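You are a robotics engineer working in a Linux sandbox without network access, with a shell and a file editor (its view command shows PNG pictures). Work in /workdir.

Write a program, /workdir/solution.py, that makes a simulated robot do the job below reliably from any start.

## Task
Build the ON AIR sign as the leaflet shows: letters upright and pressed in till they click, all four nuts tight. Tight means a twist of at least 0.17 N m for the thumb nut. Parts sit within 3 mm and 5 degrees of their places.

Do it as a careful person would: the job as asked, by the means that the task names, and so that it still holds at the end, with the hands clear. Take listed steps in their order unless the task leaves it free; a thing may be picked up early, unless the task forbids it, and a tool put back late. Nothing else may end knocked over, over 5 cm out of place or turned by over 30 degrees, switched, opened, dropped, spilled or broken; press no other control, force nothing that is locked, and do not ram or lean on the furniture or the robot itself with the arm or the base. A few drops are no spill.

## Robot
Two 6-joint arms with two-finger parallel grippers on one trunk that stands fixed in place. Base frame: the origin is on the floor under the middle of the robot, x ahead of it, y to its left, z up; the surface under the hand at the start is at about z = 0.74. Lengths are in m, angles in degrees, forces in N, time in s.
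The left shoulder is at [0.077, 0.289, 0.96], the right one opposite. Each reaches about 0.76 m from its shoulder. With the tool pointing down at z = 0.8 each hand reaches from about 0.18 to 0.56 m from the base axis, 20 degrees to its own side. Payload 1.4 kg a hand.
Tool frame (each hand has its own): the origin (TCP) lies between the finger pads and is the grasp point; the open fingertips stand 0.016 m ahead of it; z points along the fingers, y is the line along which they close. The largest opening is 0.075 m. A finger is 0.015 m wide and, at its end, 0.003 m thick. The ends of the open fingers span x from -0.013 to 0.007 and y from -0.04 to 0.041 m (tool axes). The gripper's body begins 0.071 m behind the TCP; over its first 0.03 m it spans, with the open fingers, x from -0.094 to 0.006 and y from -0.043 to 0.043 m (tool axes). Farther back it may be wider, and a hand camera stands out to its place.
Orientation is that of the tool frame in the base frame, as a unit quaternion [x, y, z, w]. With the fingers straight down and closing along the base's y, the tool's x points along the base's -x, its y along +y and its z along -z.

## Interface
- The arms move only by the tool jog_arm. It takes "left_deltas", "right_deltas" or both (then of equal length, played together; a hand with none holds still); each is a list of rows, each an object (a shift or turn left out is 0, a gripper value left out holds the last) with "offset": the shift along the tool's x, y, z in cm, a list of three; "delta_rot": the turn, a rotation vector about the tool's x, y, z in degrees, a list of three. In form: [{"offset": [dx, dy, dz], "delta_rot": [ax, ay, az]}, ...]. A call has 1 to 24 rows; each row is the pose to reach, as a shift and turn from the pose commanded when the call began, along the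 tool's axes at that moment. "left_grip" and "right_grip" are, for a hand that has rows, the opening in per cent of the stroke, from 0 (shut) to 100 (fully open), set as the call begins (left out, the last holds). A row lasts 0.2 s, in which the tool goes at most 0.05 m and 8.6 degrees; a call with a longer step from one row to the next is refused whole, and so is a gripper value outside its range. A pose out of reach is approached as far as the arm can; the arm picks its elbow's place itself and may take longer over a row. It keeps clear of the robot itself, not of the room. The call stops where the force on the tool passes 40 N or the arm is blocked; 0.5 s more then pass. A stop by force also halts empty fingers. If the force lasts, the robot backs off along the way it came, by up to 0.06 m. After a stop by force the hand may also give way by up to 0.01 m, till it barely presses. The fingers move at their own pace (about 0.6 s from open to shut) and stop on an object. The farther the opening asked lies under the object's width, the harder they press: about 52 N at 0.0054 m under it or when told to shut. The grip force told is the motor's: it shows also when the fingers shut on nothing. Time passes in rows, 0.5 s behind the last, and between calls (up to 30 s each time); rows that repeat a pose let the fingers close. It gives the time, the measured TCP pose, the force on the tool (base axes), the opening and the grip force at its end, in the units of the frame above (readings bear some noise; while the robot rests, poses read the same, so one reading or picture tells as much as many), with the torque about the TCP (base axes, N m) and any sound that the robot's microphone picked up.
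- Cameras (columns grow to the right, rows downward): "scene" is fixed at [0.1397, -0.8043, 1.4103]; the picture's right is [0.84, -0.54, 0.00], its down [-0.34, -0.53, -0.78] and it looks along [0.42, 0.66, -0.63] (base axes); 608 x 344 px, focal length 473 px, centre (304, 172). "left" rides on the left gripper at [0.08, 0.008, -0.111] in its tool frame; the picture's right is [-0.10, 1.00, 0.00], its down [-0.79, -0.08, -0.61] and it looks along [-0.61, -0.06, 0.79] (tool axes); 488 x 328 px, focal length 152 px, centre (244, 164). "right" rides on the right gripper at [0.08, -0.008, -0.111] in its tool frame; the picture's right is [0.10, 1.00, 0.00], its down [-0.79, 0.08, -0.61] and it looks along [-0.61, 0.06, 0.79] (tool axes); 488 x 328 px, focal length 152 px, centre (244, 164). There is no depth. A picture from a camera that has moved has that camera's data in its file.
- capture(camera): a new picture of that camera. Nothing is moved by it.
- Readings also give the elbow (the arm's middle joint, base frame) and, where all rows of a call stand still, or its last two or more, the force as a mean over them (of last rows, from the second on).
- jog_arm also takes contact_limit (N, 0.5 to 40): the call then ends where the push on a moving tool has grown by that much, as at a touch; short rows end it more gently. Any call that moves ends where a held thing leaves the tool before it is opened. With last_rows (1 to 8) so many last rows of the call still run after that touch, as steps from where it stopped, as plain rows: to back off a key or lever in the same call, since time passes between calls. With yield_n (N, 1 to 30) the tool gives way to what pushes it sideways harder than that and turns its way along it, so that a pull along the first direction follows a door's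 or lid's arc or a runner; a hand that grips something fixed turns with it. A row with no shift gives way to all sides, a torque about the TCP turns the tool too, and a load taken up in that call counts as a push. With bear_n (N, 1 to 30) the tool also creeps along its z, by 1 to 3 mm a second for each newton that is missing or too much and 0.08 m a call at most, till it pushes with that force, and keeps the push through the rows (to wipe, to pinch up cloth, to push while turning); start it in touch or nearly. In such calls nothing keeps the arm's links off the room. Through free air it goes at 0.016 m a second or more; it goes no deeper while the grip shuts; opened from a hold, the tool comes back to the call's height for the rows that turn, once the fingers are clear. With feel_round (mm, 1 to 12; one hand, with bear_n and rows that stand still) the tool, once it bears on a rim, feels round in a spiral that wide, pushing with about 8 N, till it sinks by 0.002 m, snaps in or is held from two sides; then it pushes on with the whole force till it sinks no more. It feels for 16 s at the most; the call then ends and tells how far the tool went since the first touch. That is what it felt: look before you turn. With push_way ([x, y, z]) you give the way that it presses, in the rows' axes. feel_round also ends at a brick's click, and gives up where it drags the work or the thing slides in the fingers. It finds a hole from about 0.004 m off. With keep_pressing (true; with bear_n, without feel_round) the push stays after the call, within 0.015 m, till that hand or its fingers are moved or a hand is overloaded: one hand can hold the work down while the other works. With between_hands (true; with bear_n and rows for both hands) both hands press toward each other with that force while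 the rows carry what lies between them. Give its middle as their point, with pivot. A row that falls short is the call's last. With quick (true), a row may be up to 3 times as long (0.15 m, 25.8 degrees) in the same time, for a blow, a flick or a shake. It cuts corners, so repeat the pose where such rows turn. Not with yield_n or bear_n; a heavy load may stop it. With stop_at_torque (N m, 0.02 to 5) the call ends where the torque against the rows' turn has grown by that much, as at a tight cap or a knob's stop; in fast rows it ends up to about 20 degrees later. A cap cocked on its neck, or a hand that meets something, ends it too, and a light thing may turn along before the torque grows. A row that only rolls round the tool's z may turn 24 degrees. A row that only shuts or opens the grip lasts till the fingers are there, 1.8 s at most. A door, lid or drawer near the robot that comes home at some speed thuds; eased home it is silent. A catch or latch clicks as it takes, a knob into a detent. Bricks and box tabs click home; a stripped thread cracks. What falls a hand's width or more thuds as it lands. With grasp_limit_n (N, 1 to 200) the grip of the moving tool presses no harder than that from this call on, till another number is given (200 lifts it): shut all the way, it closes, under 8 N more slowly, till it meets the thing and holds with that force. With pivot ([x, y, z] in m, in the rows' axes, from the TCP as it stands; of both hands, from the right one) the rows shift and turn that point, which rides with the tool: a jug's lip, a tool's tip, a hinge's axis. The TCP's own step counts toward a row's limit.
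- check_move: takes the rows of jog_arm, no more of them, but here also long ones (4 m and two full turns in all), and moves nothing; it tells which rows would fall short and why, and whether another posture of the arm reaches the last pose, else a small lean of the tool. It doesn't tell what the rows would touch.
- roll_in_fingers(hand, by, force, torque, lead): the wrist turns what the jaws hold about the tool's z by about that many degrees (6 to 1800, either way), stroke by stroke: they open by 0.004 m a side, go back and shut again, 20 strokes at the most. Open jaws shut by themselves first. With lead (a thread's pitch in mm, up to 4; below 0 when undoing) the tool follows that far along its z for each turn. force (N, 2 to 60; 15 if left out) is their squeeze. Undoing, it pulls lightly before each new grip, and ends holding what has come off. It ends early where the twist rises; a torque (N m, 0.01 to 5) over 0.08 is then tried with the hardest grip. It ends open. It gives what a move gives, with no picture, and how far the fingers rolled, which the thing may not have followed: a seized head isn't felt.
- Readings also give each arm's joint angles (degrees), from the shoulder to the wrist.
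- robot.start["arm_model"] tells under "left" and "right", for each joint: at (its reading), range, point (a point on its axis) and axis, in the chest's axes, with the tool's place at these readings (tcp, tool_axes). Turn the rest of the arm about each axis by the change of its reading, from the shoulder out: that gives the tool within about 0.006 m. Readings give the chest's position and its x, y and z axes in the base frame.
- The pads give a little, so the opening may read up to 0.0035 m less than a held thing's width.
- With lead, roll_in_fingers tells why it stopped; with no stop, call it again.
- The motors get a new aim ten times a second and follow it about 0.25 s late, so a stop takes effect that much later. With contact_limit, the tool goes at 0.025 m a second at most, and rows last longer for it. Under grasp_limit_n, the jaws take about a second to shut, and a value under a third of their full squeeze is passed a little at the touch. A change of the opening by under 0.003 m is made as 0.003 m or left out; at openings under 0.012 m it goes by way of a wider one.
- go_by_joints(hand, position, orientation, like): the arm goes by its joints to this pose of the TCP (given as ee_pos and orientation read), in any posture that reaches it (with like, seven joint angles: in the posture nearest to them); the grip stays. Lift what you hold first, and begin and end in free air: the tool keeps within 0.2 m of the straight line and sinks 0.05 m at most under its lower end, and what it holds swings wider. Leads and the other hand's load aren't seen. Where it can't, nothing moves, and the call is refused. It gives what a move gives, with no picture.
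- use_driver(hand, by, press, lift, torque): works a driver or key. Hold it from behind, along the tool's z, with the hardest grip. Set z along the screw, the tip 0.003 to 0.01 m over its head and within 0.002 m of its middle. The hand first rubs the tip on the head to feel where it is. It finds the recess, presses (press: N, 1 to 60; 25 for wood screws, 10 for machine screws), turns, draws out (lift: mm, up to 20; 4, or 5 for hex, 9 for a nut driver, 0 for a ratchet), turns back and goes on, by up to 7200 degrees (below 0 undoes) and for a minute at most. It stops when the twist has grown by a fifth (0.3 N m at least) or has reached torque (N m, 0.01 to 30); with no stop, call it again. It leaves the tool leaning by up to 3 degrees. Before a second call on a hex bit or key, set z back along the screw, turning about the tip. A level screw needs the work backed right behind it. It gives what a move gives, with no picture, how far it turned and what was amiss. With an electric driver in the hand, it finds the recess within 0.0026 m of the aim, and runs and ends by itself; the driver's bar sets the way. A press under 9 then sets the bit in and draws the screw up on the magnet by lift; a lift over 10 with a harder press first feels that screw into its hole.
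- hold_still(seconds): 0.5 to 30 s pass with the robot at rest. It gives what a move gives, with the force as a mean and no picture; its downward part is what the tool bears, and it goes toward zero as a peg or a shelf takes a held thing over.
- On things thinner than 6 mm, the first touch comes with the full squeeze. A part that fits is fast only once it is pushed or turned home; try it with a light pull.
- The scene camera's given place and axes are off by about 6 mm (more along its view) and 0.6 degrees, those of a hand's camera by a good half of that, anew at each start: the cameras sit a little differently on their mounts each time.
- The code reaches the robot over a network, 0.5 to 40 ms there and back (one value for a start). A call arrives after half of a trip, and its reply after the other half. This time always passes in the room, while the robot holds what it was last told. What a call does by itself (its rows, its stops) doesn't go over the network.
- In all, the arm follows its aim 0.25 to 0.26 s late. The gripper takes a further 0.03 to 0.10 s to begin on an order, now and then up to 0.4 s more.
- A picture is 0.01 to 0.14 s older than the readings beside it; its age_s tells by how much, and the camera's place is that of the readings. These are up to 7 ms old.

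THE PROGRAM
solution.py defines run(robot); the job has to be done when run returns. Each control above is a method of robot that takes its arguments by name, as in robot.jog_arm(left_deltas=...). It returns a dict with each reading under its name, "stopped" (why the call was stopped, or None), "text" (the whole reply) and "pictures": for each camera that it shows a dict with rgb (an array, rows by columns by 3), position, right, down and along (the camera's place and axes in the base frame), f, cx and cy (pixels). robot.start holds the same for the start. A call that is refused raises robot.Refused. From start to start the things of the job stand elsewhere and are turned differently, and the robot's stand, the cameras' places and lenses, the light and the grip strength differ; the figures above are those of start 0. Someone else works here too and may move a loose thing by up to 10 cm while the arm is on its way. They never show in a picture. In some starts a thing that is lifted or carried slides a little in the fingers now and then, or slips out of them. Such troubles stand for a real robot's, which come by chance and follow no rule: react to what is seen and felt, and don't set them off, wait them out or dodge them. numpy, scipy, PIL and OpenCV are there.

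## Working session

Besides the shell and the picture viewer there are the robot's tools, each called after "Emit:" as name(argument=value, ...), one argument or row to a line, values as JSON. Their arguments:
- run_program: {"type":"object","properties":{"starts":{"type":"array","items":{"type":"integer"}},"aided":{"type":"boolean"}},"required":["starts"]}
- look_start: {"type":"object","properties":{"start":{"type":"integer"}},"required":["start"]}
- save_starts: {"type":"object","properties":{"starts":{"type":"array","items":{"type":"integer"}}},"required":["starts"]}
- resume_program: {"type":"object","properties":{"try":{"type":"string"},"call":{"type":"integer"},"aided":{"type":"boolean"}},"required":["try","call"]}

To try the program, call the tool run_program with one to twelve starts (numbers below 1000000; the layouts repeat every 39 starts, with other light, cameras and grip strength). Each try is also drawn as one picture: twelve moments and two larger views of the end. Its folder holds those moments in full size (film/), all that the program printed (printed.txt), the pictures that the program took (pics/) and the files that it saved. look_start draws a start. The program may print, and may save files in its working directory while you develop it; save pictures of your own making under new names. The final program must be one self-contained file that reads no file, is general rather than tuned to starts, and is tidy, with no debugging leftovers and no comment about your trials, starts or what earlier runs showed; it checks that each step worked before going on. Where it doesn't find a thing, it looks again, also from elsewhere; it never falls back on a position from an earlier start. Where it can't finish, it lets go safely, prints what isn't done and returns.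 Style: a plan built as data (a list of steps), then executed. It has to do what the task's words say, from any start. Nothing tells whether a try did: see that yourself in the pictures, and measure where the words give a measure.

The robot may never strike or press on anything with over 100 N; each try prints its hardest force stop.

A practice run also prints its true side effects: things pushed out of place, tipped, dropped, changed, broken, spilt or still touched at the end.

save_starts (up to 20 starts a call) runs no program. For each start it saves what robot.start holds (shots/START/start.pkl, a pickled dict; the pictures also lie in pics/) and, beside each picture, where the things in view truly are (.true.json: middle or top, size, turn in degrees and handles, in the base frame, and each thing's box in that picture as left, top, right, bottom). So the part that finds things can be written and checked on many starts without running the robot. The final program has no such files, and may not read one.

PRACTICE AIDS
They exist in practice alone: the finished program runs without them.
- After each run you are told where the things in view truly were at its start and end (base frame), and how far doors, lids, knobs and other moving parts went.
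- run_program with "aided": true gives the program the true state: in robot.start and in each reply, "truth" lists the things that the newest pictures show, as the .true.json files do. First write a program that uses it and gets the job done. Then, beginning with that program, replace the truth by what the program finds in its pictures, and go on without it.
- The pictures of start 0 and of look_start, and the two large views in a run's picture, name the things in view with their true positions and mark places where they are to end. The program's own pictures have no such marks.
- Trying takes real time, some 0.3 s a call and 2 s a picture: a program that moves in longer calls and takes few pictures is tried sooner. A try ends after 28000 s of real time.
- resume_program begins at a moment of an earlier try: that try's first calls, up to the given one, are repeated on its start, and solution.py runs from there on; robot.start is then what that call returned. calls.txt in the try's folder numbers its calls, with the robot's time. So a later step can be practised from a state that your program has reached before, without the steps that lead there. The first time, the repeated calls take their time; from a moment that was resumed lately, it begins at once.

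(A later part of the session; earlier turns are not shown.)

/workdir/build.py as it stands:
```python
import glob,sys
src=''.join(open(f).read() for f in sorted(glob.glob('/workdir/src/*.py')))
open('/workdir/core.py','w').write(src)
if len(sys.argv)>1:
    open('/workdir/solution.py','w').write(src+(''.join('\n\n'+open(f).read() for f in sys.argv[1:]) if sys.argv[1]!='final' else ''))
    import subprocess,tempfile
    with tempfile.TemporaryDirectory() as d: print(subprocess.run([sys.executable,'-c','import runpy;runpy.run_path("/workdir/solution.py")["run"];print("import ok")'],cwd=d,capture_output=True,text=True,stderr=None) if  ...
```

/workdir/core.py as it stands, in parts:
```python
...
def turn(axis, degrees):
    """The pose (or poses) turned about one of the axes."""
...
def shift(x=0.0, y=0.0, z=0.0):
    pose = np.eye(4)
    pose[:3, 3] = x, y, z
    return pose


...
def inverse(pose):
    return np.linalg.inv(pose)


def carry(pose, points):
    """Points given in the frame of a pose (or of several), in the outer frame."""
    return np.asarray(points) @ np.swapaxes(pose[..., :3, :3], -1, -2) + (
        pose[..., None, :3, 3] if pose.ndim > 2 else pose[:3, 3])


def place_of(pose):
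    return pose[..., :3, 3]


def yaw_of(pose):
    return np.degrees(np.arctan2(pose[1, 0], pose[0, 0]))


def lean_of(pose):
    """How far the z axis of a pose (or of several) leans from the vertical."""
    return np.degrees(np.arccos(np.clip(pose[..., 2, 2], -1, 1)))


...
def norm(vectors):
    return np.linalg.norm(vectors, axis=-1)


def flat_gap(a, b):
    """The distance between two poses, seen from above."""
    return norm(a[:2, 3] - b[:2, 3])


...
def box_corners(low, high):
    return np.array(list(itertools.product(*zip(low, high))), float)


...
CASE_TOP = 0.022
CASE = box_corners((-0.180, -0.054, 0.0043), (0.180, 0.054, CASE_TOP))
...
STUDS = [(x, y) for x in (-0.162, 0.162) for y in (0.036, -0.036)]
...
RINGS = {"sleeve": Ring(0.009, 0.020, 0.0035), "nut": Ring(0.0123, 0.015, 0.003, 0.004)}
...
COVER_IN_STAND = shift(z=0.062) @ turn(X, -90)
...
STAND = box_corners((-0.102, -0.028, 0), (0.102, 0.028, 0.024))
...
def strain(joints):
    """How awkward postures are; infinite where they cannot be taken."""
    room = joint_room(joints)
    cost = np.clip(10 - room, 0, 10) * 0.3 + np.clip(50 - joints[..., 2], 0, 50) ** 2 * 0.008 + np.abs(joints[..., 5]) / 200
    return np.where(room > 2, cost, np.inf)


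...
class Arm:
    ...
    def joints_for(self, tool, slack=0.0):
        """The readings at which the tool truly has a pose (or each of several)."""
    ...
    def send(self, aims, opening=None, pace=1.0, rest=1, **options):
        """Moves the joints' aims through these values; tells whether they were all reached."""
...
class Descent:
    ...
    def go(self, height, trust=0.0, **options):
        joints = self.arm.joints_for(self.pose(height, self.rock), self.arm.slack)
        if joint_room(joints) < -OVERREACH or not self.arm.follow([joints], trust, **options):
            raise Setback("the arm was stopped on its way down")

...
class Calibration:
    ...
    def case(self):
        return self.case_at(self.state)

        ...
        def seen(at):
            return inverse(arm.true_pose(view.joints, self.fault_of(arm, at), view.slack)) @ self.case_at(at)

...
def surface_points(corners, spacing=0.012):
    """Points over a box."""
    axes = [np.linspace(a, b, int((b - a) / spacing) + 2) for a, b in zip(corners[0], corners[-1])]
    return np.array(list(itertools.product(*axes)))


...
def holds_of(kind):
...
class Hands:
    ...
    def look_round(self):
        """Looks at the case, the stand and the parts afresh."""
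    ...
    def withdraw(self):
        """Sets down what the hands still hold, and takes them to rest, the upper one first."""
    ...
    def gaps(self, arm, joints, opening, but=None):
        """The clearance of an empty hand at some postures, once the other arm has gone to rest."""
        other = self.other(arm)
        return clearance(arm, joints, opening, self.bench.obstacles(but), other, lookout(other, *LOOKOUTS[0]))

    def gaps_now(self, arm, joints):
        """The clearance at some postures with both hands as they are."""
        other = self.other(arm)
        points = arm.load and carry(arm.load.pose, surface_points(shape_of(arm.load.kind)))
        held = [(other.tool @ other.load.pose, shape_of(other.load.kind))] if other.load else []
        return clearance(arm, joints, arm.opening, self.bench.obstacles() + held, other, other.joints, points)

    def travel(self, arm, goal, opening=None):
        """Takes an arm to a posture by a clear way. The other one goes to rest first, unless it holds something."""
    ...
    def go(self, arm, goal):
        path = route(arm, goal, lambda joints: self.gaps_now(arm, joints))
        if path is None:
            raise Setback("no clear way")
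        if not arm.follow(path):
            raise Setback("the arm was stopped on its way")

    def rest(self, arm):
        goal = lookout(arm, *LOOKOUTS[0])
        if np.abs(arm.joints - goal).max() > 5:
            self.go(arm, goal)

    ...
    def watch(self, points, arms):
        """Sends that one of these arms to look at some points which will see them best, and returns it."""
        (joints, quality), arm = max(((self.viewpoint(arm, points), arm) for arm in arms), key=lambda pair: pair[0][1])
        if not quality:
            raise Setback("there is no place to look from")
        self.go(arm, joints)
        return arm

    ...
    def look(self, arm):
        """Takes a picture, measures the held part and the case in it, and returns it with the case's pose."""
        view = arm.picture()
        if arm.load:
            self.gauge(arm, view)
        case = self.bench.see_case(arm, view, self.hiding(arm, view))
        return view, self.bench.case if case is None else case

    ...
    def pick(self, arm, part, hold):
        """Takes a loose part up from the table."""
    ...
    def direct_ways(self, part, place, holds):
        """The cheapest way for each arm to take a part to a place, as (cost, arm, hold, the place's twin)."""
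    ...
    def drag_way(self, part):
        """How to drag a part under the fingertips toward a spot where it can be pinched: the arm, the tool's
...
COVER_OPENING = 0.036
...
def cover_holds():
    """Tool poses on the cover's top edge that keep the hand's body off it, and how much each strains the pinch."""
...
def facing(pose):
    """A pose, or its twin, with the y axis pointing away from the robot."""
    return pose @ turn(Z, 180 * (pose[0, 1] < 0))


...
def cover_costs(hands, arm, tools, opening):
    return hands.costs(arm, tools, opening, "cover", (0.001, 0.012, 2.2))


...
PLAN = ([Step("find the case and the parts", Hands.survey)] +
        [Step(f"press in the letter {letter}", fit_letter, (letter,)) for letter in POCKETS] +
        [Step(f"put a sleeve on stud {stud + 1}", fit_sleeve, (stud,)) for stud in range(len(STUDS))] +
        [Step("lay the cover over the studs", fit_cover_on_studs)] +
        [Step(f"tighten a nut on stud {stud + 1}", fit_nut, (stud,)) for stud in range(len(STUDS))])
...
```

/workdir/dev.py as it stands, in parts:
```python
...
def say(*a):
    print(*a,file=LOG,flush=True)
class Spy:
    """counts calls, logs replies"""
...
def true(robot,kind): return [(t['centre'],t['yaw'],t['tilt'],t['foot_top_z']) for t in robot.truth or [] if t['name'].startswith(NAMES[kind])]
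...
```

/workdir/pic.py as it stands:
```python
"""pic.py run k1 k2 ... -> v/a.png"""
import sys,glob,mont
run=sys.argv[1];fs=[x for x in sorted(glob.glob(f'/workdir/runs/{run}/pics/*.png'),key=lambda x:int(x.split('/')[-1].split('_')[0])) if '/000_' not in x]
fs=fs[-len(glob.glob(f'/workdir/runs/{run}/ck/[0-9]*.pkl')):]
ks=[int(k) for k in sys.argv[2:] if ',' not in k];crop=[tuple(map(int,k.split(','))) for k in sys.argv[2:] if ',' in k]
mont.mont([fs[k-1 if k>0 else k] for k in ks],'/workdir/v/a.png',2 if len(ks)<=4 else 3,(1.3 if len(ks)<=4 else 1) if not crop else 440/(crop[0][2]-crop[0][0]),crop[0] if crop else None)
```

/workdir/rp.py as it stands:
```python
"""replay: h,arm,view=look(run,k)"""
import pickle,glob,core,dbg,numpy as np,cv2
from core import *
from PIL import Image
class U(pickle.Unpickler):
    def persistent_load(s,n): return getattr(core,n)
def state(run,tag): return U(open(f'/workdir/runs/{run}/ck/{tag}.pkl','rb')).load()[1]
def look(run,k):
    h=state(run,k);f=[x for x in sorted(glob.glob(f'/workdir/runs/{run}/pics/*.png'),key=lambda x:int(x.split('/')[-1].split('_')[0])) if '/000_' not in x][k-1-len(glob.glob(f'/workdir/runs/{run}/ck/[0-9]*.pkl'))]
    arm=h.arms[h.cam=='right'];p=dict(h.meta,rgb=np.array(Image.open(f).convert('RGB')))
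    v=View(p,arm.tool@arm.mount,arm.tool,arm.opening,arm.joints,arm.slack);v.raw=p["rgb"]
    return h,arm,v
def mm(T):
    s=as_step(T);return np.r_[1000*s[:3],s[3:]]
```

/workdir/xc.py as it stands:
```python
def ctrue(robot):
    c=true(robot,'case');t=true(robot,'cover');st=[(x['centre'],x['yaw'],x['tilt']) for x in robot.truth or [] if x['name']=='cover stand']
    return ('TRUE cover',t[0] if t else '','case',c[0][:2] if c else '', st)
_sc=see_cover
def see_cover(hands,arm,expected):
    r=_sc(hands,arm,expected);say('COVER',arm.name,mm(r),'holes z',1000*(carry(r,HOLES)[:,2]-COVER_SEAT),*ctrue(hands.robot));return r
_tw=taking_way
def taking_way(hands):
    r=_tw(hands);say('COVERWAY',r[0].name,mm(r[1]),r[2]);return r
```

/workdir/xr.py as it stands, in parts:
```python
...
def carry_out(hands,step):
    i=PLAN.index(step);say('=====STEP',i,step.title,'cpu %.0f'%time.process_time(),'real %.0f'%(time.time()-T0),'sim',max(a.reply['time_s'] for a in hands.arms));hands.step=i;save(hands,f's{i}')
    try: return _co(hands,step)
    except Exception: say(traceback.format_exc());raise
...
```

```bash
cd /workdir && cat > z53.py <<'E'
from z47 import *
from rp import state
import core
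C0=core.COVER_IN_STAND.copy()
for run,tag,k in (('063_start25','s3','A'),('063_start30','s3','A')):
    h=state(run,tag);b=h.bench;p=[p for p in b.loose if p.kind==k][0];S0=b.stand;print(run,'case',1000*carry(inverse(b.stand),place_of(b.case)),yaw_of(b.case)-yaw_of(b.stand),'leaflet',1000*carry(inverse(b.stand),place_of(b.leaflet)),[(q.kind,(1000*carry(inverse(b.stand),place_of(q.pose))[:2]).round().tolist()) for q in b.loose if flat_gap(q.pose,b.stand)<.33])
    for d,t,yaw in itertools.product((-80,),(0,20,40),(0,10,20)):
        core.COVER_IN_STAND=shift(d/1000)@C0;b.stand=S0@shift(y=t/1000)@turn(Z,yaw)
        gap=carry(inverse(b.case),carry(b.stand@shift(d/1000),surface_points(box_corners((-.18,0,0),(.18,.003,0)))));g=norm((np.abs(gap[:,:2])-CASE[-1,:2]).clip(0)).min()
        gap=carry(inverse(b.case),carry(b.stand,surface_points(STAND)));g=min(g,norm((np.abs(gap[:,:2])-CASE[-1,:2]).clip(0)).min())
        r=h.drag_way(p);print('  ',d,t,yaw,'to case %.0f'%(1000*g),'drag',r and (r[0].name,'tilt %.0f'%(180-lean_of(r[1])),1000*r[2][:2],'gap %.0f'%(1000*h.gaps(r[0],r[0].joints_for(shift(*place_of(p.pose))@shift(z=.017)@r[1])[None],0,p)[0])))
    core.COVER_IN_STAND=C0;b.stand=S0
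    holds,hc=cover_holds()
    for arm in h.arms:
      for d in (0,-80,-160):
        c=cover_costs(h,arm,(facing(S0@shift(d/1000))@C0)@holds,COVER_OPENING)+hc;print(arm.name,d,'best hold cost %.1f'%c.min(),1000*place_of(holds[c.argmin()]))
E
python3 z53.py 2>&1 | tail -40; python3 pic.py 063_start25 3 4 12 13
```

```text
063_start25 case [-28.42 146.26   0.  ] 0.10293333603131316 leaflet [-187.   -186.03    0.  ] [('I', [104.0, 256.0]), ('R', [223.0, 222.0]), ('nut', [171.0, -75.0]), ('sleeve', [-59.0, 246.0]), ('A', [35.0, -111.0]), ('sleeve', [-219.0, -97.0]), ('nut', [-320.0, 40.0])]
   -80 0 0 to case 64 drag None
   -80 0 10 to case 47 drag None
   -80 0 20 to case 31 drag None
   -80 20 0 to case 44 drag ('right', 'tilt 56', array([  -0., -195.]), 'gap 6')
   -80 20 10 to case 27 drag ('right', 'tilt 56', array([ -0., -30.]), 'gap 8')
   -80 20 20 to case 11 drag ('left', 'tilt 63', array([-34.44,  83.15]), 'gap 11')
   -80 40 0 to case 24 drag ('right', 'tilt 56', array([-28.7 , -69.29]), 'gap 8')
   -80 40 10 to case 7 drag ('right', 'tilt 49', array([  -0., -105.]), 'gap 17')
   -80 40 20 to case 0 drag ('left', 'tilt 63', array([-53.03,  53.03]), 'gap 16')
left 0 best hold cost 11.6 [-120.    -40.45    0.  ]
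left -80 best hold cost 11.6 [-120.    -37.86    0.  ]
left -160 best hold cost inf [-120.    -37.86    0.  ]
right 0 best hold cost inf [-120.    -37.86    0.  ]
right -80 best hold cost inf [-120.    -37.86    0.  ]
right -160 best hold cost inf [-120.    -37.86    0.  ]
063_start30 case [ 16.   111.01   0.  ] -177.19078057319524 leaflet [-152.42 -148.79    0.  ] [('A', [27.0, -86.0]), ('R', [236.0, -153.0]), ('nut', [-134.0, -47.0]), ('sleeve', [-208.0, 95.0]), ('nut', [-134.0, 285.0]), ('sleeve', [-205.0, 30.0]), ('sleeve', [-296.0, 35.0]), ('nut', [-264.0, -12.0]), ('nut', [-116.0, -100.0])]
   -80 0 0 to case 23 drag ('left', 'tilt 56', array([  0., 120.]), 'gap 5')
   -80 0 10 to case 16 drag ('left', 'tilt 49', array([11.48, 27.72]), 'gap 5')
   -80 0 20 to case 0 drag ('left', 'tilt 42', array([ 0., 30.]), 'gap 12')
   -80 20 0 to case 3 drag ('left', 'tilt 49', array([ 0., 30.]), 'gap 12')
   -80 20 10 to case 0 drag ('left', 'tilt 49', array([ 0., 30.]), 'gap 15')
   -80 20 20 to case 0 drag ('left', 'tilt 49', array([-11.48,  27.72]), 'gap 14')
   -80 40 0 to case 0 drag ('left', 'tilt 49', array([ 0., 30.]), 'gap 17')
   -80 40 10 to case 0 drag ('left', 'tilt 49', array([-11.48,  27.72]), 'gap 15')
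   -80 40 20 to case 0 drag ('left', 'tilt 49', array([-11.48,  27.72]), 'gap 19')
left 0 best hold cost 6.3 [-80.  -42.7   0. ]
left -80 best hold cost 6.9 [-80.  -42.7   0. ]
left -160 best hold cost 11.1 [-120.    -40.45    0.  ]
right 0 best hold cost 3.1 [ 40.   -45.72   0.  ]
right -80 best hold cost 1.3 [  0.   -45.72   0.  ]
right -160 best hold cost 1.0 [  0.   -46.34   0.  ]
```

View /workdir/v/a.png

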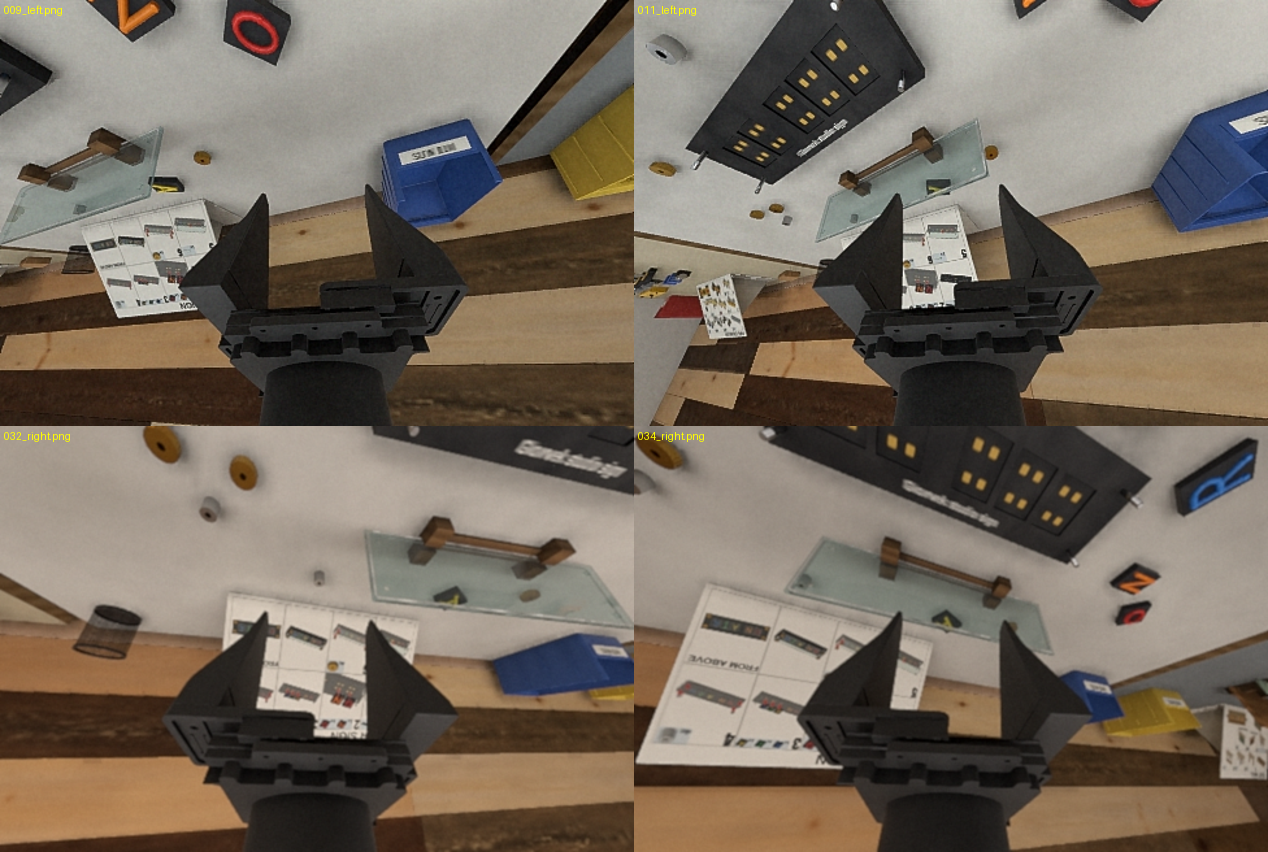

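```bash
cd /workdir
cat > x1.py <<'E'
def run(robot):
    robot=Spy(robot);h=Hands(robot);b=h.bench;rng=np.random.default_rng(int(1e4*abs(robot.start['left_ee_pos'][0])))
    for s in PLAN[:6]:
        if not carry_out(h,s): return
    say('=====DROPS')
    for part in [p for p in b.loose if p.kind in RINGS and p.sightings>1]:
        try:
            if part not in b.loose: continue
            stud=b.case@shift(*STUDS[rng.integers(4)],CASE_TOP)
            cost,arm,hold,twin=h.direct_ways(part,part.pose,holds_of(part.kind)[:7])
            if cost>8: continue
            h.pick(arm,part,hold);t=arm.tool
            goal=place_of(b.case@shift(rng.uniform(-.17,.17),rng.uniform(-.04,.04)))[:2] if rng.random()<.4 else t[:2,3]+rng.uniform(-.03,.03,2)
            T=shift(*(goal-t[:2,3]),.062)@t@turn(Y,rng.uniform(-8,8))
            J=arm.joints_for(T)
            if strain(J)>5 or h.gaps_now(arm,J[None])[0]<.008: T=shift(z=.055)@t;J=arm.joints_for(T)
            h.travel(arm,J);d=(place_of(stud)-place_of(T))[:2];d=.04*d/norm(d);J2=arm.joints_for(shift(*d)@T)
            pace=rng.choice([1,.3])
            if strain(J2)>9 or h.gaps_now(arm,J2[None])[0]<.006: J2=J
            arm.send([J2+arm.lead],opening=hold.width+.012,pace=pace);arm.load=None
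            say('DROP',part.kind,1000*place_of(T),'pace',pace,1000*d)
        except Setback as e: say('skip',e);arm.load=None
    h.withdraw();seen={}
    _p=Arm.picture
    def picture(a):
        v=_p(a)
        for t in robot.truth or []:
            if t['name'].startswith(('spacer','thumb')): seen[(t['name'],)+tuple(np.round(t['centre'],2))]=t
        return v
    Arm.picture=picture
    say('=====LOOK');h.mishaps.append((h.arms[0],h.arms[0].tool));h.look_round();say('=====CLOSE')
    tc=true(robot,'case');off=np.array([.008,0,0])
    for t in list(seen.values()):
        say('LANDED',t['name'],t['centre'],t['tilt'],t['yaw'],t['foot_top_z'])
        if t['centre'][2]>.7 and (t['tilt']>5 and not('spacer' in t['name'] and t['tilt']>175) or t['centre'][2]>.755):
            pts=np.array(t['centre'])+off+box_corners([-.015]*3,[.015]*3)
            try:
                a=h.watch(pts,h.arms);h.look(a);J=a.joints.copy()
                c=shift(*(np.array(t['centre'])+off))
                for ang in (60,-60,35,-35):
                    J=a.joints_for(c@turn(Z,ang)@inverse(c)@a.tool)
                    if strain(J)<3 and h.gaps_now(a,J[None])[0]>.015: h.go(a,J);h.look(a);break
                h.rest(a)
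            except Setback as e: say('skip',e)
E
python3 build.py dev.py xc.py xr.py x1.py
```

```text
import ok
```

Emit:
run_program(
  starts=[2,5,7,12,18,19,21,24],
  aided=true,
)

```text
start 2: the program ran to its end; ended at 619 s after 373 calls; force stops 0; side effects: none; picture: runs/064_start2/film.png
truly, at the start (base frame, m): sign case middle [0.357, -0.099, 0.768], turned -91.0 degrees; spacer sleeve middle [0.252, 0.036, 0.75], turned 129.0 degrees; spacer sleeve middle [0.264, -0.202, 0.75], turned 138.0 degrees; spacer sleeve middle [0.193, -0.105, 0.75], turned 35.0 degrees; spacer sleeve middle [0.379, -0.425, 0.75], turned 100.0 degrees; clear cover middle [0.462, -0.104, 0.802], turned -88.0 degrees; red letter tile middle [0.44, 0.135, 0.749], turned 80.0 degrees; orange letter tile middle [0.27, 0.259, 0.749], turned 10.0 degrees; yellow letter tile middle [0.455, 0.251, 0.749], turned -43.0 degrees; green letter tile middle [0.343, 0.355, 0.749], turned -18.0 degrees; blue letter tile middle [0.241, 0.161, 0.749], turned -20.0 degrees; thumb nut middle [0.365, -0.369, 0.747], turned 90.0 degrees; thumb nut middle [0.442, -0.441, 0.747], turned -174.0 degrees; thumb nut middle [0.531, 0.001, 0.747], turned -157.0 degrees; thumb nut middle [0.298, -0.387, 0.747], turned 173.0 degrees; cover stand middle [0.462, -0.104, 0.752], turned -88.0 degrees
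truly, at the end (base frame, m):

start 5: the program ran to its end; ended at 753 s after 453 calls; force stops 0; side effects: none; picture: runs/064_start5/film.png
truly, at the start (base frame, m): sign case middle [0.355, -0.085, 0.768], turned -87.0 degrees; spacer sleeve middle [0.185, -0.357, 0.75], turned -55.0 degrees; spacer sleeve middle [0.237, -0.344, 0.75], turned 5.0 degrees; spacer sleeve middle [0.19, -0.13, 0.75], turned 160.0 degrees; spacer sleeve middle [0.556, -0.248, 0.75], turned 165.0 degrees; clear cover middle [0.473, -0.083, 0.802], turned -89.0 degrees; red letter tile middle [0.215, -0.033, 0.749], turned -60.0 degrees; orange letter tile middle [0.536, 0.082, 0.749], turned 179.0 degrees; yellow letter tile middle [0.557, -0.107, 0.749], turned 3.0 degrees; green letter tile middle [0.313, 0.272, 0.749], turned 175.0 degrees; blue letter tile middle [0.22, 0.138, 0.749], turned -139.0 degrees; thumb nut middle [0.346, -0.352, 0.747], turned 165.0 degrees; thumb nut middle [0.369, -0.445, 0.747], turned -30.0 degrees; thumb nut middle [0.298, -0.353, 0.747], turned 9.0 degrees; thumb nut middle [0.48, -0.383, 0.747], turned -158.0 degrees; cover stand middle [0.473, -0.083, 0.752], turned -89.0 degrees
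truly, at the end (base frame, m): 
Setback (press in the letter N): the N cannot be taken so

start 7: the program ran to its end; ended at 652 s after 406 calls; force stops 0; side effects: none; picture: runs/064_start7/film.png
truly, at the start (base frame, m): sign case middle [0.44, 0.043, 0.768], turned -90.0 degrees; spacer sleeve middle [0.486, -0.289, 0.75], turned 101.0 degrees; spacer sleeve middle [0.33, -0.009, 0.75], turned 38.0 degrees; spacer sleeve middle [0.285, -0.011, 0.75], turned 138.0 degrees; spacer sleeve middle [0.484, -0.211, 0.75], turned 142.0 degrees; clear cover middle [0.571, 0.011, 0.802], turned -86.0 degrees; red letter tile middle [0.38, 0.374, 0.749], turned 121.0 degrees; orange letter tile middle [0.308, 0.266, 0.749], turned -38.0 degrees; yellow letter tile middle [0.702, 0.243, 0.749], turned -28.0 degrees; green letter tile middle [0.328, 0.123, 0.749], turned -117.0 degrees; blue letter tile middle [0.519, 0.276, 0.749], turned 150.0 degrees; thumb nut middle [0.584, -0.381, 0.747], turned 166.0 degrees; thumb nut middle [0.275, -0.088, 0.747], turned -159.0 degrees; thumb nut middle [0.288, -0.255, 0.747], turned 27.0 degrees; thumb nut middle [0.371, -0.166, 0.747], turned -174.0 degrees; cover stand middle [0.571, 0.011, 0.752], turned -86.0 degrees
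truly, at the end (base frame, m): sign case middle [0.44, 0.043, 0.768], turned -90.0 degrees; spacer sleeve middle [0.506, -0.267, 0.748], turned 115.0 degrees; spacer sleeve middle [0.333, -0.011, 0.75], turned 37.0 degrees; spacer sleeve middle [0.3, -0.001, 0.75], turned 140.0 degrees; spacer sleeve middle [0.409, -0.23, 0.75], turned 144.0 degrees; clear cover middle [0.571, 0.011, 0.802], turned -86.0 degrees; red letter tile middle [0.44, 0.159, 0.766], turned 90.0 degrees; orange letter tile middle [0.44, 0.107, 0.766], turned -90.0 degrees; yellow letter tile middle [0.44, 0.031, 0.766], turned -90.0 degrees; green letter tile middle [0.439, -0.021, 0.766], turned -90.0 degrees; blue letter tile middle [0.439, -0.073, 0.766], turned -90.0 degrees; thumb nut middle [0.545, -0.377, 0.747], turned -7.0 degrees; thumb nut middle [0.293, -0.253, 0.747], turned 27.0 degrees; thumb nut middle [0.371, -0.166, 0.747], turned -174.0 degrees

start 12: the program ran to its end; ended at 760 s after 454 calls; force stops 0; side effects: none; picture: runs/064_start12/film.png
truly, at the start (base frame, m): sign case middle [0.371, -0.068, 0.768], turned 88.0 degrees; spacer sleeve middle [0.463, -0.325, 0.75], turned -172.0 degrees; spacer sleeve middle [0.307, -0.3, 0.75], turned -87.0 degrees; spacer sleeve middle [0.239, -0.229, 0.75], turned -99.0 degrees; spacer sleeve middle [0.438, -0.402, 0.75], turned 150.0 degrees; clear cover middle [0.515, -0.098, 0.802], turned -97.0 degrees; red letter tile middle [0.354, 0.322, 0.749], turned -82.0 degrees; orange letter tile middle [0.49, 0.29, 0.749], turned -71.0 degrees; yellow letter tile middle [0.577, 0.143, 0.749], turned -179.0 degrees; green letter tile middle [0.271, 0.185, 0.749], turned -136.0 degrees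; blue letter tile middle [0.398, 0.179, 0.749], turned -131.0 degrees; thumb nut middle [0.299, -0.412, 0.747], turned 66.0 degrees; thumb nut middle [0.227, -0.176, 0.747], turned 7.0 degrees; thumb nut middle [0.24, -0.276, 0.747], turned -127.0 degrees; thumb nut middle [0.357, -0.462, 0.747], turned -31.0 degrees; cover stand middle [0.515, -0.098, 0.752], turned -97.0 degrees
truly, at the end (base frame, m): sign case middle [0.371, -0.068, 0.768], turned 88.0 degrees; spacer sleeve middle [0.457, -0.323, 0.75], turned -172.0 degrees; spacer sleeve middle [0.36, -0.156, 0.779], turned -2.0 degrees; spacer sleeve middle [0.197, -0.08, 0.748], turned -10.0 degrees; spacer sleeve middle [0.485, -0.398, 0.75], turned 14.0 degrees; clear cover middle [0.515, -0.098, 0.802], turned -97.0 degrees; red letter tile middle [0.368, -0.184, 0.766], turned -91.0 degrees; orange letter tile middle [0.369, -0.132, 0.766], turned -91.0 degrees; yellow letter tile middle [0.371, -0.056, 0.766], turned 88.0 degrees; green letter tile middle [0.373, -0.004, 0.766], turned 89.0 degrees; blue letter tile middle [0.374, 0.048, 0.766], turned 88.0 degrees; thumb nut middle [0.309, -0.415, 0.747], turned 66.0 degrees; thumb nut middle [0.225, -0.173, 0.747], turned 7.0 degrees; thumb nut middle [0.215, -0.282, 0.747], turned -127.0 degrees; thumb nut middle [0.317, -0.196, 0.768], turned -124.0 degrees; cover stand middle [0.515, -0.098, 0.752], turned -97.0 degrees
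Setback (press in the letter O): the arm was stopped on its way down

start 18: the program ran to its end; ended at 630 s after 381 calls; force stops 0; side effects: none; picture: runs/064_start18/film.png
truly, at the start (base frame, m): sign case middle [0.403, -0.046, 0.768], turned -85.0 degrees; spacer sleeve middle [0.47, -0.409, 0.75], turned 101.0 degrees; spacer sleeve middle [0.258, -0.129, 0.75], turned -125.0 degrees; spacer sleeve middle [0.25, -0.2, 0.75], turned 36.0 degrees; spacer sleeve middle [0.379, -0.512, 0.75], turned -75.0 degrees; clear cover middle [0.551, -0.085, 0.802], turned -86.0 degrees; red letter tile middle [0.28, 0.194, 0.749], turned 18.0 degrees; orange letter tile middle [0.267, -0.007, 0.749], turned 45.0 degrees; yellow letter tile middle [0.554, 0.178, 0.749], turned -79.0 degrees; green letter tile middle [0.294, 0.286, 0.749], turned 162.0 degrees; blue letter tile middle [0.52, 0.288, 0.749], turned 55.0 degrees; thumb nut middle [0.62, -0.117, 0.747], turned -129.0 degrees; thumb nut middle [0.362, -0.361, 0.747], turned -33.0 degrees; thumb nut middle [0.208, -0.102, 0.747], turned 124.0 degrees; thumb nut middle [0.563, -0.375, 0.747], turned 142.0 degrees; cover stand middle [0.551, -0.085, 0.752], turned -86.0 degrees
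truly, at the end (base frame, m):

start 19: the program ran to its end; ended at 663 s after 414 calls; force stops 0; side effects: none; picture: runs/064_start19/film.png
truly, at the start (base frame, m): sign case middle [0.461, 0.057, 0.768], turned -92.0 degrees; spacer sleeve middle [0.322, 0.107, 0.75], turned -117.0 degrees; spacer sleeve middle [0.331, -0.155, 0.75], turned 105.0 degrees; spacer sleeve middle [0.387, -0.165, 0.75], turned -85.0 degrees; spacer sleeve middle [0.271, 0.085, 0.75], turned -54.0 degrees; clear cover middle [0.594, 0.004, 0.802], turned -97.0 degrees; red letter tile middle [0.443, 0.443, 0.749], turned -36.0 degrees; orange letter tile middle [0.531, 0.293, 0.749], turned 6.0 degrees; yellow letter tile middle [0.316, 0.315, 0.749], turned 156.0 degrees; green letter tile middle [0.542, 0.468, 0.749], turned -163.0 degrees; blue letter tile middle [0.313, 0.194, 0.749], turned -96.0 degrees; thumb nut middle [0.485, -0.206, 0.747], turned 144.0 degrees; thumb nut middle [0.673, -0.116, 0.747], turned 101.0 degrees; thumb nut middle [0.49, -0.289, 0.747], turned 77.0 degrees; thumb nut middle [0.504, -0.159, 0.747], turned 83.0 degrees; cover stand middle [0.594, 0.004, 0.752], turned -97.0 degrees
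truly, at the end (base frame, m):

start 21: the program ran to its end; ended at 708 s after 442 calls; force stops 0; side effects: none; picture: runs/064_start21/film.png
truly, at the start (base frame, m): sign case middle [0.525, 0.054, 0.768], turned -90.0 degrees; spacer sleeve middle [0.524, -0.168, 0.75], turned 24.0 degrees; spacer sleeve middle [0.35, -0.171, 0.75], turned 48.0 degrees; spacer sleeve middle [0.668, -0.238, 0.75], turned 23.0 degrees; spacer sleeve middle [0.384, -0.024, 0.75], turned 43.0 degrees; clear cover middle [0.653, 0.049, 0.802], turned -75.0 degrees; red letter tile middle [0.418, 0.438, 0.749], turned -31.0 degrees; orange letter tile middle [0.637, 0.359, 0.749], turned 158.0 degrees; yellow letter tile middle [0.407, 0.089, 0.749], turned -62.0 degrees; green letter tile middle [0.52, 0.337, 0.749], turned 53.0 degrees; blue letter tile middle [0.386, 0.241, 0.749], turned 142.0 degrees; thumb nut middle [0.521, -0.219, 0.747], turned -156.0 degrees; thumb nut middle [0.434, -0.29, 0.747], turned -105.0 degrees; thumb nut middle [0.422, -0.099, 0.747], turned 88.0 degrees; thumb nut middle [0.515, -0.286, 0.747], turned -61.0 degrees; cover stand middle [0.653, 0.049, 0.752], turned -75.0 degrees
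truly, at the end (base frame, m): sign case middle [0.525, 0.054, 0.768], turned -90.0 degrees; spacer sleeve middle [0.525, -0.166, 0.75], turned 25.0 degrees; spacer sleeve middle [0.351, -0.173, 0.75], turned 47.0 degrees; spacer sleeve middle [0.668, -0.238, 0.75], turned 23.0 degrees; spacer sleeve middle [0.384, -0.022, 0.75], turned 43.0 degrees; clear cover middle [0.653, 0.049, 0.802], turned -75.0 degrees; red letter tile middle [0.524, 0.17, 0.766], turned -90.0 degrees; orange letter tile middle [0.525, 0.118, 0.766], turned 91.0 degrees; yellow letter tile middle [0.525, 0.042, 0.766], turned -90.0 degrees; green letter tile middle [0.525, -0.01, 0.766], turned -90.0 degrees; blue letter tile middle [0.525, -0.062, 0.766], turned -90.0 degrees; thumb nut middle [0.518, -0.22, 0.747], turned -155.0 degrees; thumb nut middle [0.451, -0.285, 0.752], turned -82.0 degrees; thumb nut middle [0.406, -0.075, 0.747], turned 84.0 degrees; thumb nut middle [0.505, -0.292, 0.752], turned -15.0 degrees

start 24: the program ran to its end; ended at 600 s after 368 calls; force stops 0; side effects: none; picture: runs/064_start24/film.png
truly, at the start (base frame, m): sign case middle [0.318, 0.069, 0.768], turned 73.0 degrees; spacer sleeve middle [0.441, -0.266, 0.75], turned -24.0 degrees; spacer sleeve middle [0.274, -0.434, 0.75], turned 8.0 degrees; spacer sleeve middle [0.367, -0.161, 0.75], turned 85.0 degrees; spacer sleeve middle [0.291, -0.254, 0.75], turned 25.0 degrees; clear cover middle [0.478, 0.006, 0.802], turned -90.0 degrees; red letter tile middle [0.317, 0.339, 0.749], turned 53.0 degrees; orange letter tile middle [0.562, 0.178, 0.749], turned 122.0 degrees; yellow letter tile middle [0.601, 0.278, 0.749], turned 160.0 degrees; green letter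 tile middle [0.396, 0.331, 0.749], turned 15.0 degrees; blue letter tile middle [0.204, 0.309, 0.749], turned -115.0 degrees; thumb nut middle [0.422, -0.445, 0.747], turned -17.0 degrees; thumb nut middle [0.538, -0.151, 0.747], turned 164.0 degrees; thumb nut middle [0.531, -0.259, 0.747], turned -69.0 degrees; thumb nut middle [0.533, -0.196, 0.747], turned 1.0 degrees; cover stand middle [0.478, 0.006, 0.752], turned -90.0 degrees
truly, at the end (base frame, m):
```

```bash
cd /workdir; python3 - <<'E' 2>&1 | tail -70
import glob,re,numpy as np,collections
C=collections.Counter()
for f in sorted(glob.glob('runs/064*/log.txt')):
    L=open(f).read().split('\n');D=[];out=[]
    for l in L:
        if l.startswith('DROP '):
            n=[float(x) for x in re.findall(r'-?\d+\.?\d*',l)];D.append((l.split()[1],np.array(n[:3]),n[3]))
    ld=[]
    for l in L:
        if l.startswith('LANDED'):
            n=[float(x) for x in re.findall(r'-?\d+\.?\d*',l)];ld.append(('sleeve' if 'spacer' in l else 'nut',np.array(n[:3])*1000,n[3]))
    for k,c,t in ld:
        d=min([x for x in D if x[0]==k],key=lambda x:np.linalg.norm(x[1][:2]-c[:2]),default=None)
        out.append(f"{k[0]} z{c[2]:.0f} t{t:.0f} d{np.linalg.norm(d[1][:2]-c[:2]-(8,0)):.0f} p{d[2]}")
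        C[k,'table' if c[2]<756 else 'high','up' if t<5 else 'down' if t>175 else 'side' if 80<t<100 else 'lean']+=1
    print(f.split('/')[1],len(D),'drops',len(ld),'seen',' | '.join(out))
for k in sorted(C): print(k,C[k])
E
```

```text
064_start12 8 drops 8 seen s z750 t0 d3 p1.0 | s z779 t52 d15 p1.0 | s z748 t90 d140 p0.3 | s z750 t180 d40 p0.3 | n z747 t0 d1 p1.0 | n z747 t0 d3 p0.3 | n z747 t0 d2 p0.3 | n z768 t180 d43 p0.3
064_start18 6 drops 8 seen s z750 t0 d300 p1.0 | s z748 t90 d133 p0.3 | s z750 t0 d5 p1.0 | s z750 t0 d336 p1.0 | n z747 t0 d274 p0.3 | n z810 t6 d4 p0.3 | n z747 t0 d7 p0.3 | n z747 t0 d16 p0.3
064_start19 7 drops 8 seen s z748 t90 d68 p1.0 | s z750 t0 d6 p1.0 | s z748 t90 d27 p1.0 | s z748 t90 d25 p1.0 | n z747 t0 d4 p0.3 | n z747 t0 d170 p0.3 | n z809 t5 d4 p0.3 | n z747 t0 d10 p0.3
064_start2 6 drops 8 seen s z748 t90 d88 p1.0 | s z771 t0 d10 p0.3 | s z750 t0 d35 p1.0 | s z750 t0 d326 p0.3 | n z747 t180 d50 p1.0 | n z747 t0 d14 p1.0 | n z747 t0 d433 p1.0 | n z810 t7 d11 p0.3
064_start21 7 drops 8 seen s z750 t0 d4 p1.0 | s z750 t0 d6 p1.0 | s z750 t0 d162 p1.0 | s z750 t0 d3 p1.0 | n z747 t0 d3 p1.0 | n z752 t90 d19 p0.3 | n z747 t0 d3 p0.3 | n z752 t90 d9 p1.0
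064_start24 6 drops 8 seen s z750 t0 d6 p0.3 | s z750 t0 d190 p1.0 | s z771 t180 d37 p0.3 | s z750 t180 d51 p1.0 | n z807 t8 d7 p0.3 | n z754 t133 d28 p1.0 | n z747 t0 d27 p1.0 | n z747 t0 d34 p1.0
064_start5 6 drops 8 seen s z750 t0 d48 p0.3 | s z750 t0 d42 p0.3 | s z750 t0 d185 p0.3 | s z810 t4 d14 p1.0 | n z787 t90 d33 p0.3 | n z747 t180 d63 p0.3 | n z747 t0 d41 p1.0 | n z747 t0 d26 p0.3
064_start7 6 drops 8 seen s z748 t90 d43 p1.0 | s z750 t0 d4 p1.0 | s z750 t0 d6 p0.3 | s z750 t0 d86 p1.0 | n z747 t180 d37 p1.0 | n z53 t0 d232 p0.3 | n z747 t0 d10 p1.0 | n z747 t0 d125 p0.3
('nut', 'high', 'down') 1
('nut', 'high', 'lean') 4
('nut', 'high', 'side') 1
('nut', 'table', 'down') 3
('nut', 'table', 'lean') 1
('nut', 'table', 'side') 2
('nut', 'table', 'up') 20
('sleeve', 'high', 'down') 1
('sleeve', 'high', 'lean') 1
('sleeve', 'high', 'up') 2
('sleeve', 'table', 'down') 2
('sleeve', 'table', 'side') 7
('sleeve', 'table', 'up') 19
```

```bash
cd /workdir; ls; wc -l src/*
```

```text
D.pkl
FE.pkl
R.pkl
S.pkl
__pycache__
a1.py
build.py
c0.py
c1.py
c2.py
c3.py
c4.py
c5.py
c6.py
c7.py
c8.py
c9.py
cal_054_start21.pkl
cal_059_start11.pkl
cal_059_start14.pkl
cal_059_start15.pkl
cal_059_start2.pkl
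cal_059_start5.pkl
cal_059_start7.pkl
cal_059_start8.pkl
cal_059_start9.pkl
cl.sh
core.py
dbg.py
dev.py
ds.py
e1.py
e10.py
e11.py
e12.py
e2.py
e3.py
e4.py
e5.py
e6.py
e7.py
e8.py
e9.py
ed.py
f1.py
g0.py
g1.py
g2.py
g3.py
g4.py
g5.py
g6.py
k0.py
kin.py
lay.py
lg.sh
mkshots.py
mont.py
n1.py
n2.py
pic.py
pics
pk.py
pk2.py
q1.py
q2.py
q3.py
q4.py
r1.py
r2.py
r3.py
r4.py
r5.py
rp.py
runs
s0.py
shots
sim.py
sl.sh
solution.py
src
src_052
src_054
src_059
src_062
st.sh
start0
t1.py
t2.py
t3.py
t4.py
t5.py
t6.py
tab.py
v
x1.py
x2.py
x3.py
x4.py
x5.py
x6.py
x7.py
x8.py
x9.py
xc.py
xl.py
xr.py
xs.py
y1.py
z1.py
z10.py
z11.py
z12.py
z13.py
z14.py
z15.py
z16.py
z17.py
z18.py
z19.py
z2.py
z20.py
z21.py
z22.py
z23.py
z24.py
z25.py
z26.py
z27.py
z28.py
z29.py
z3.py
z30.py
z31.py
z32.py
z33.py
z34.py
z35.py
z36.py
z37.py
z38.py
z39.py
z4.py
z40.py
z41.py
z42.py
z43.py
z44.py
z45.py
z46.py
z47.py
z48.py
z49.py
z5.py
z50.py
z51.py
z52.py
z53.py
z6.py
z7.py
z8.py
z9.py
   272 src/a_geometry.py
   525 src/b_vision.py
   313 src/c_arm.py
   184 src/d_bench.py
   128 src/e_route.py
   534 src/f_hands.py
   222 src/g_cover.py
    55 src/h_steps.py
    77 src/i_nuts.py
    43 src/z_plan.py
  2353 total
```

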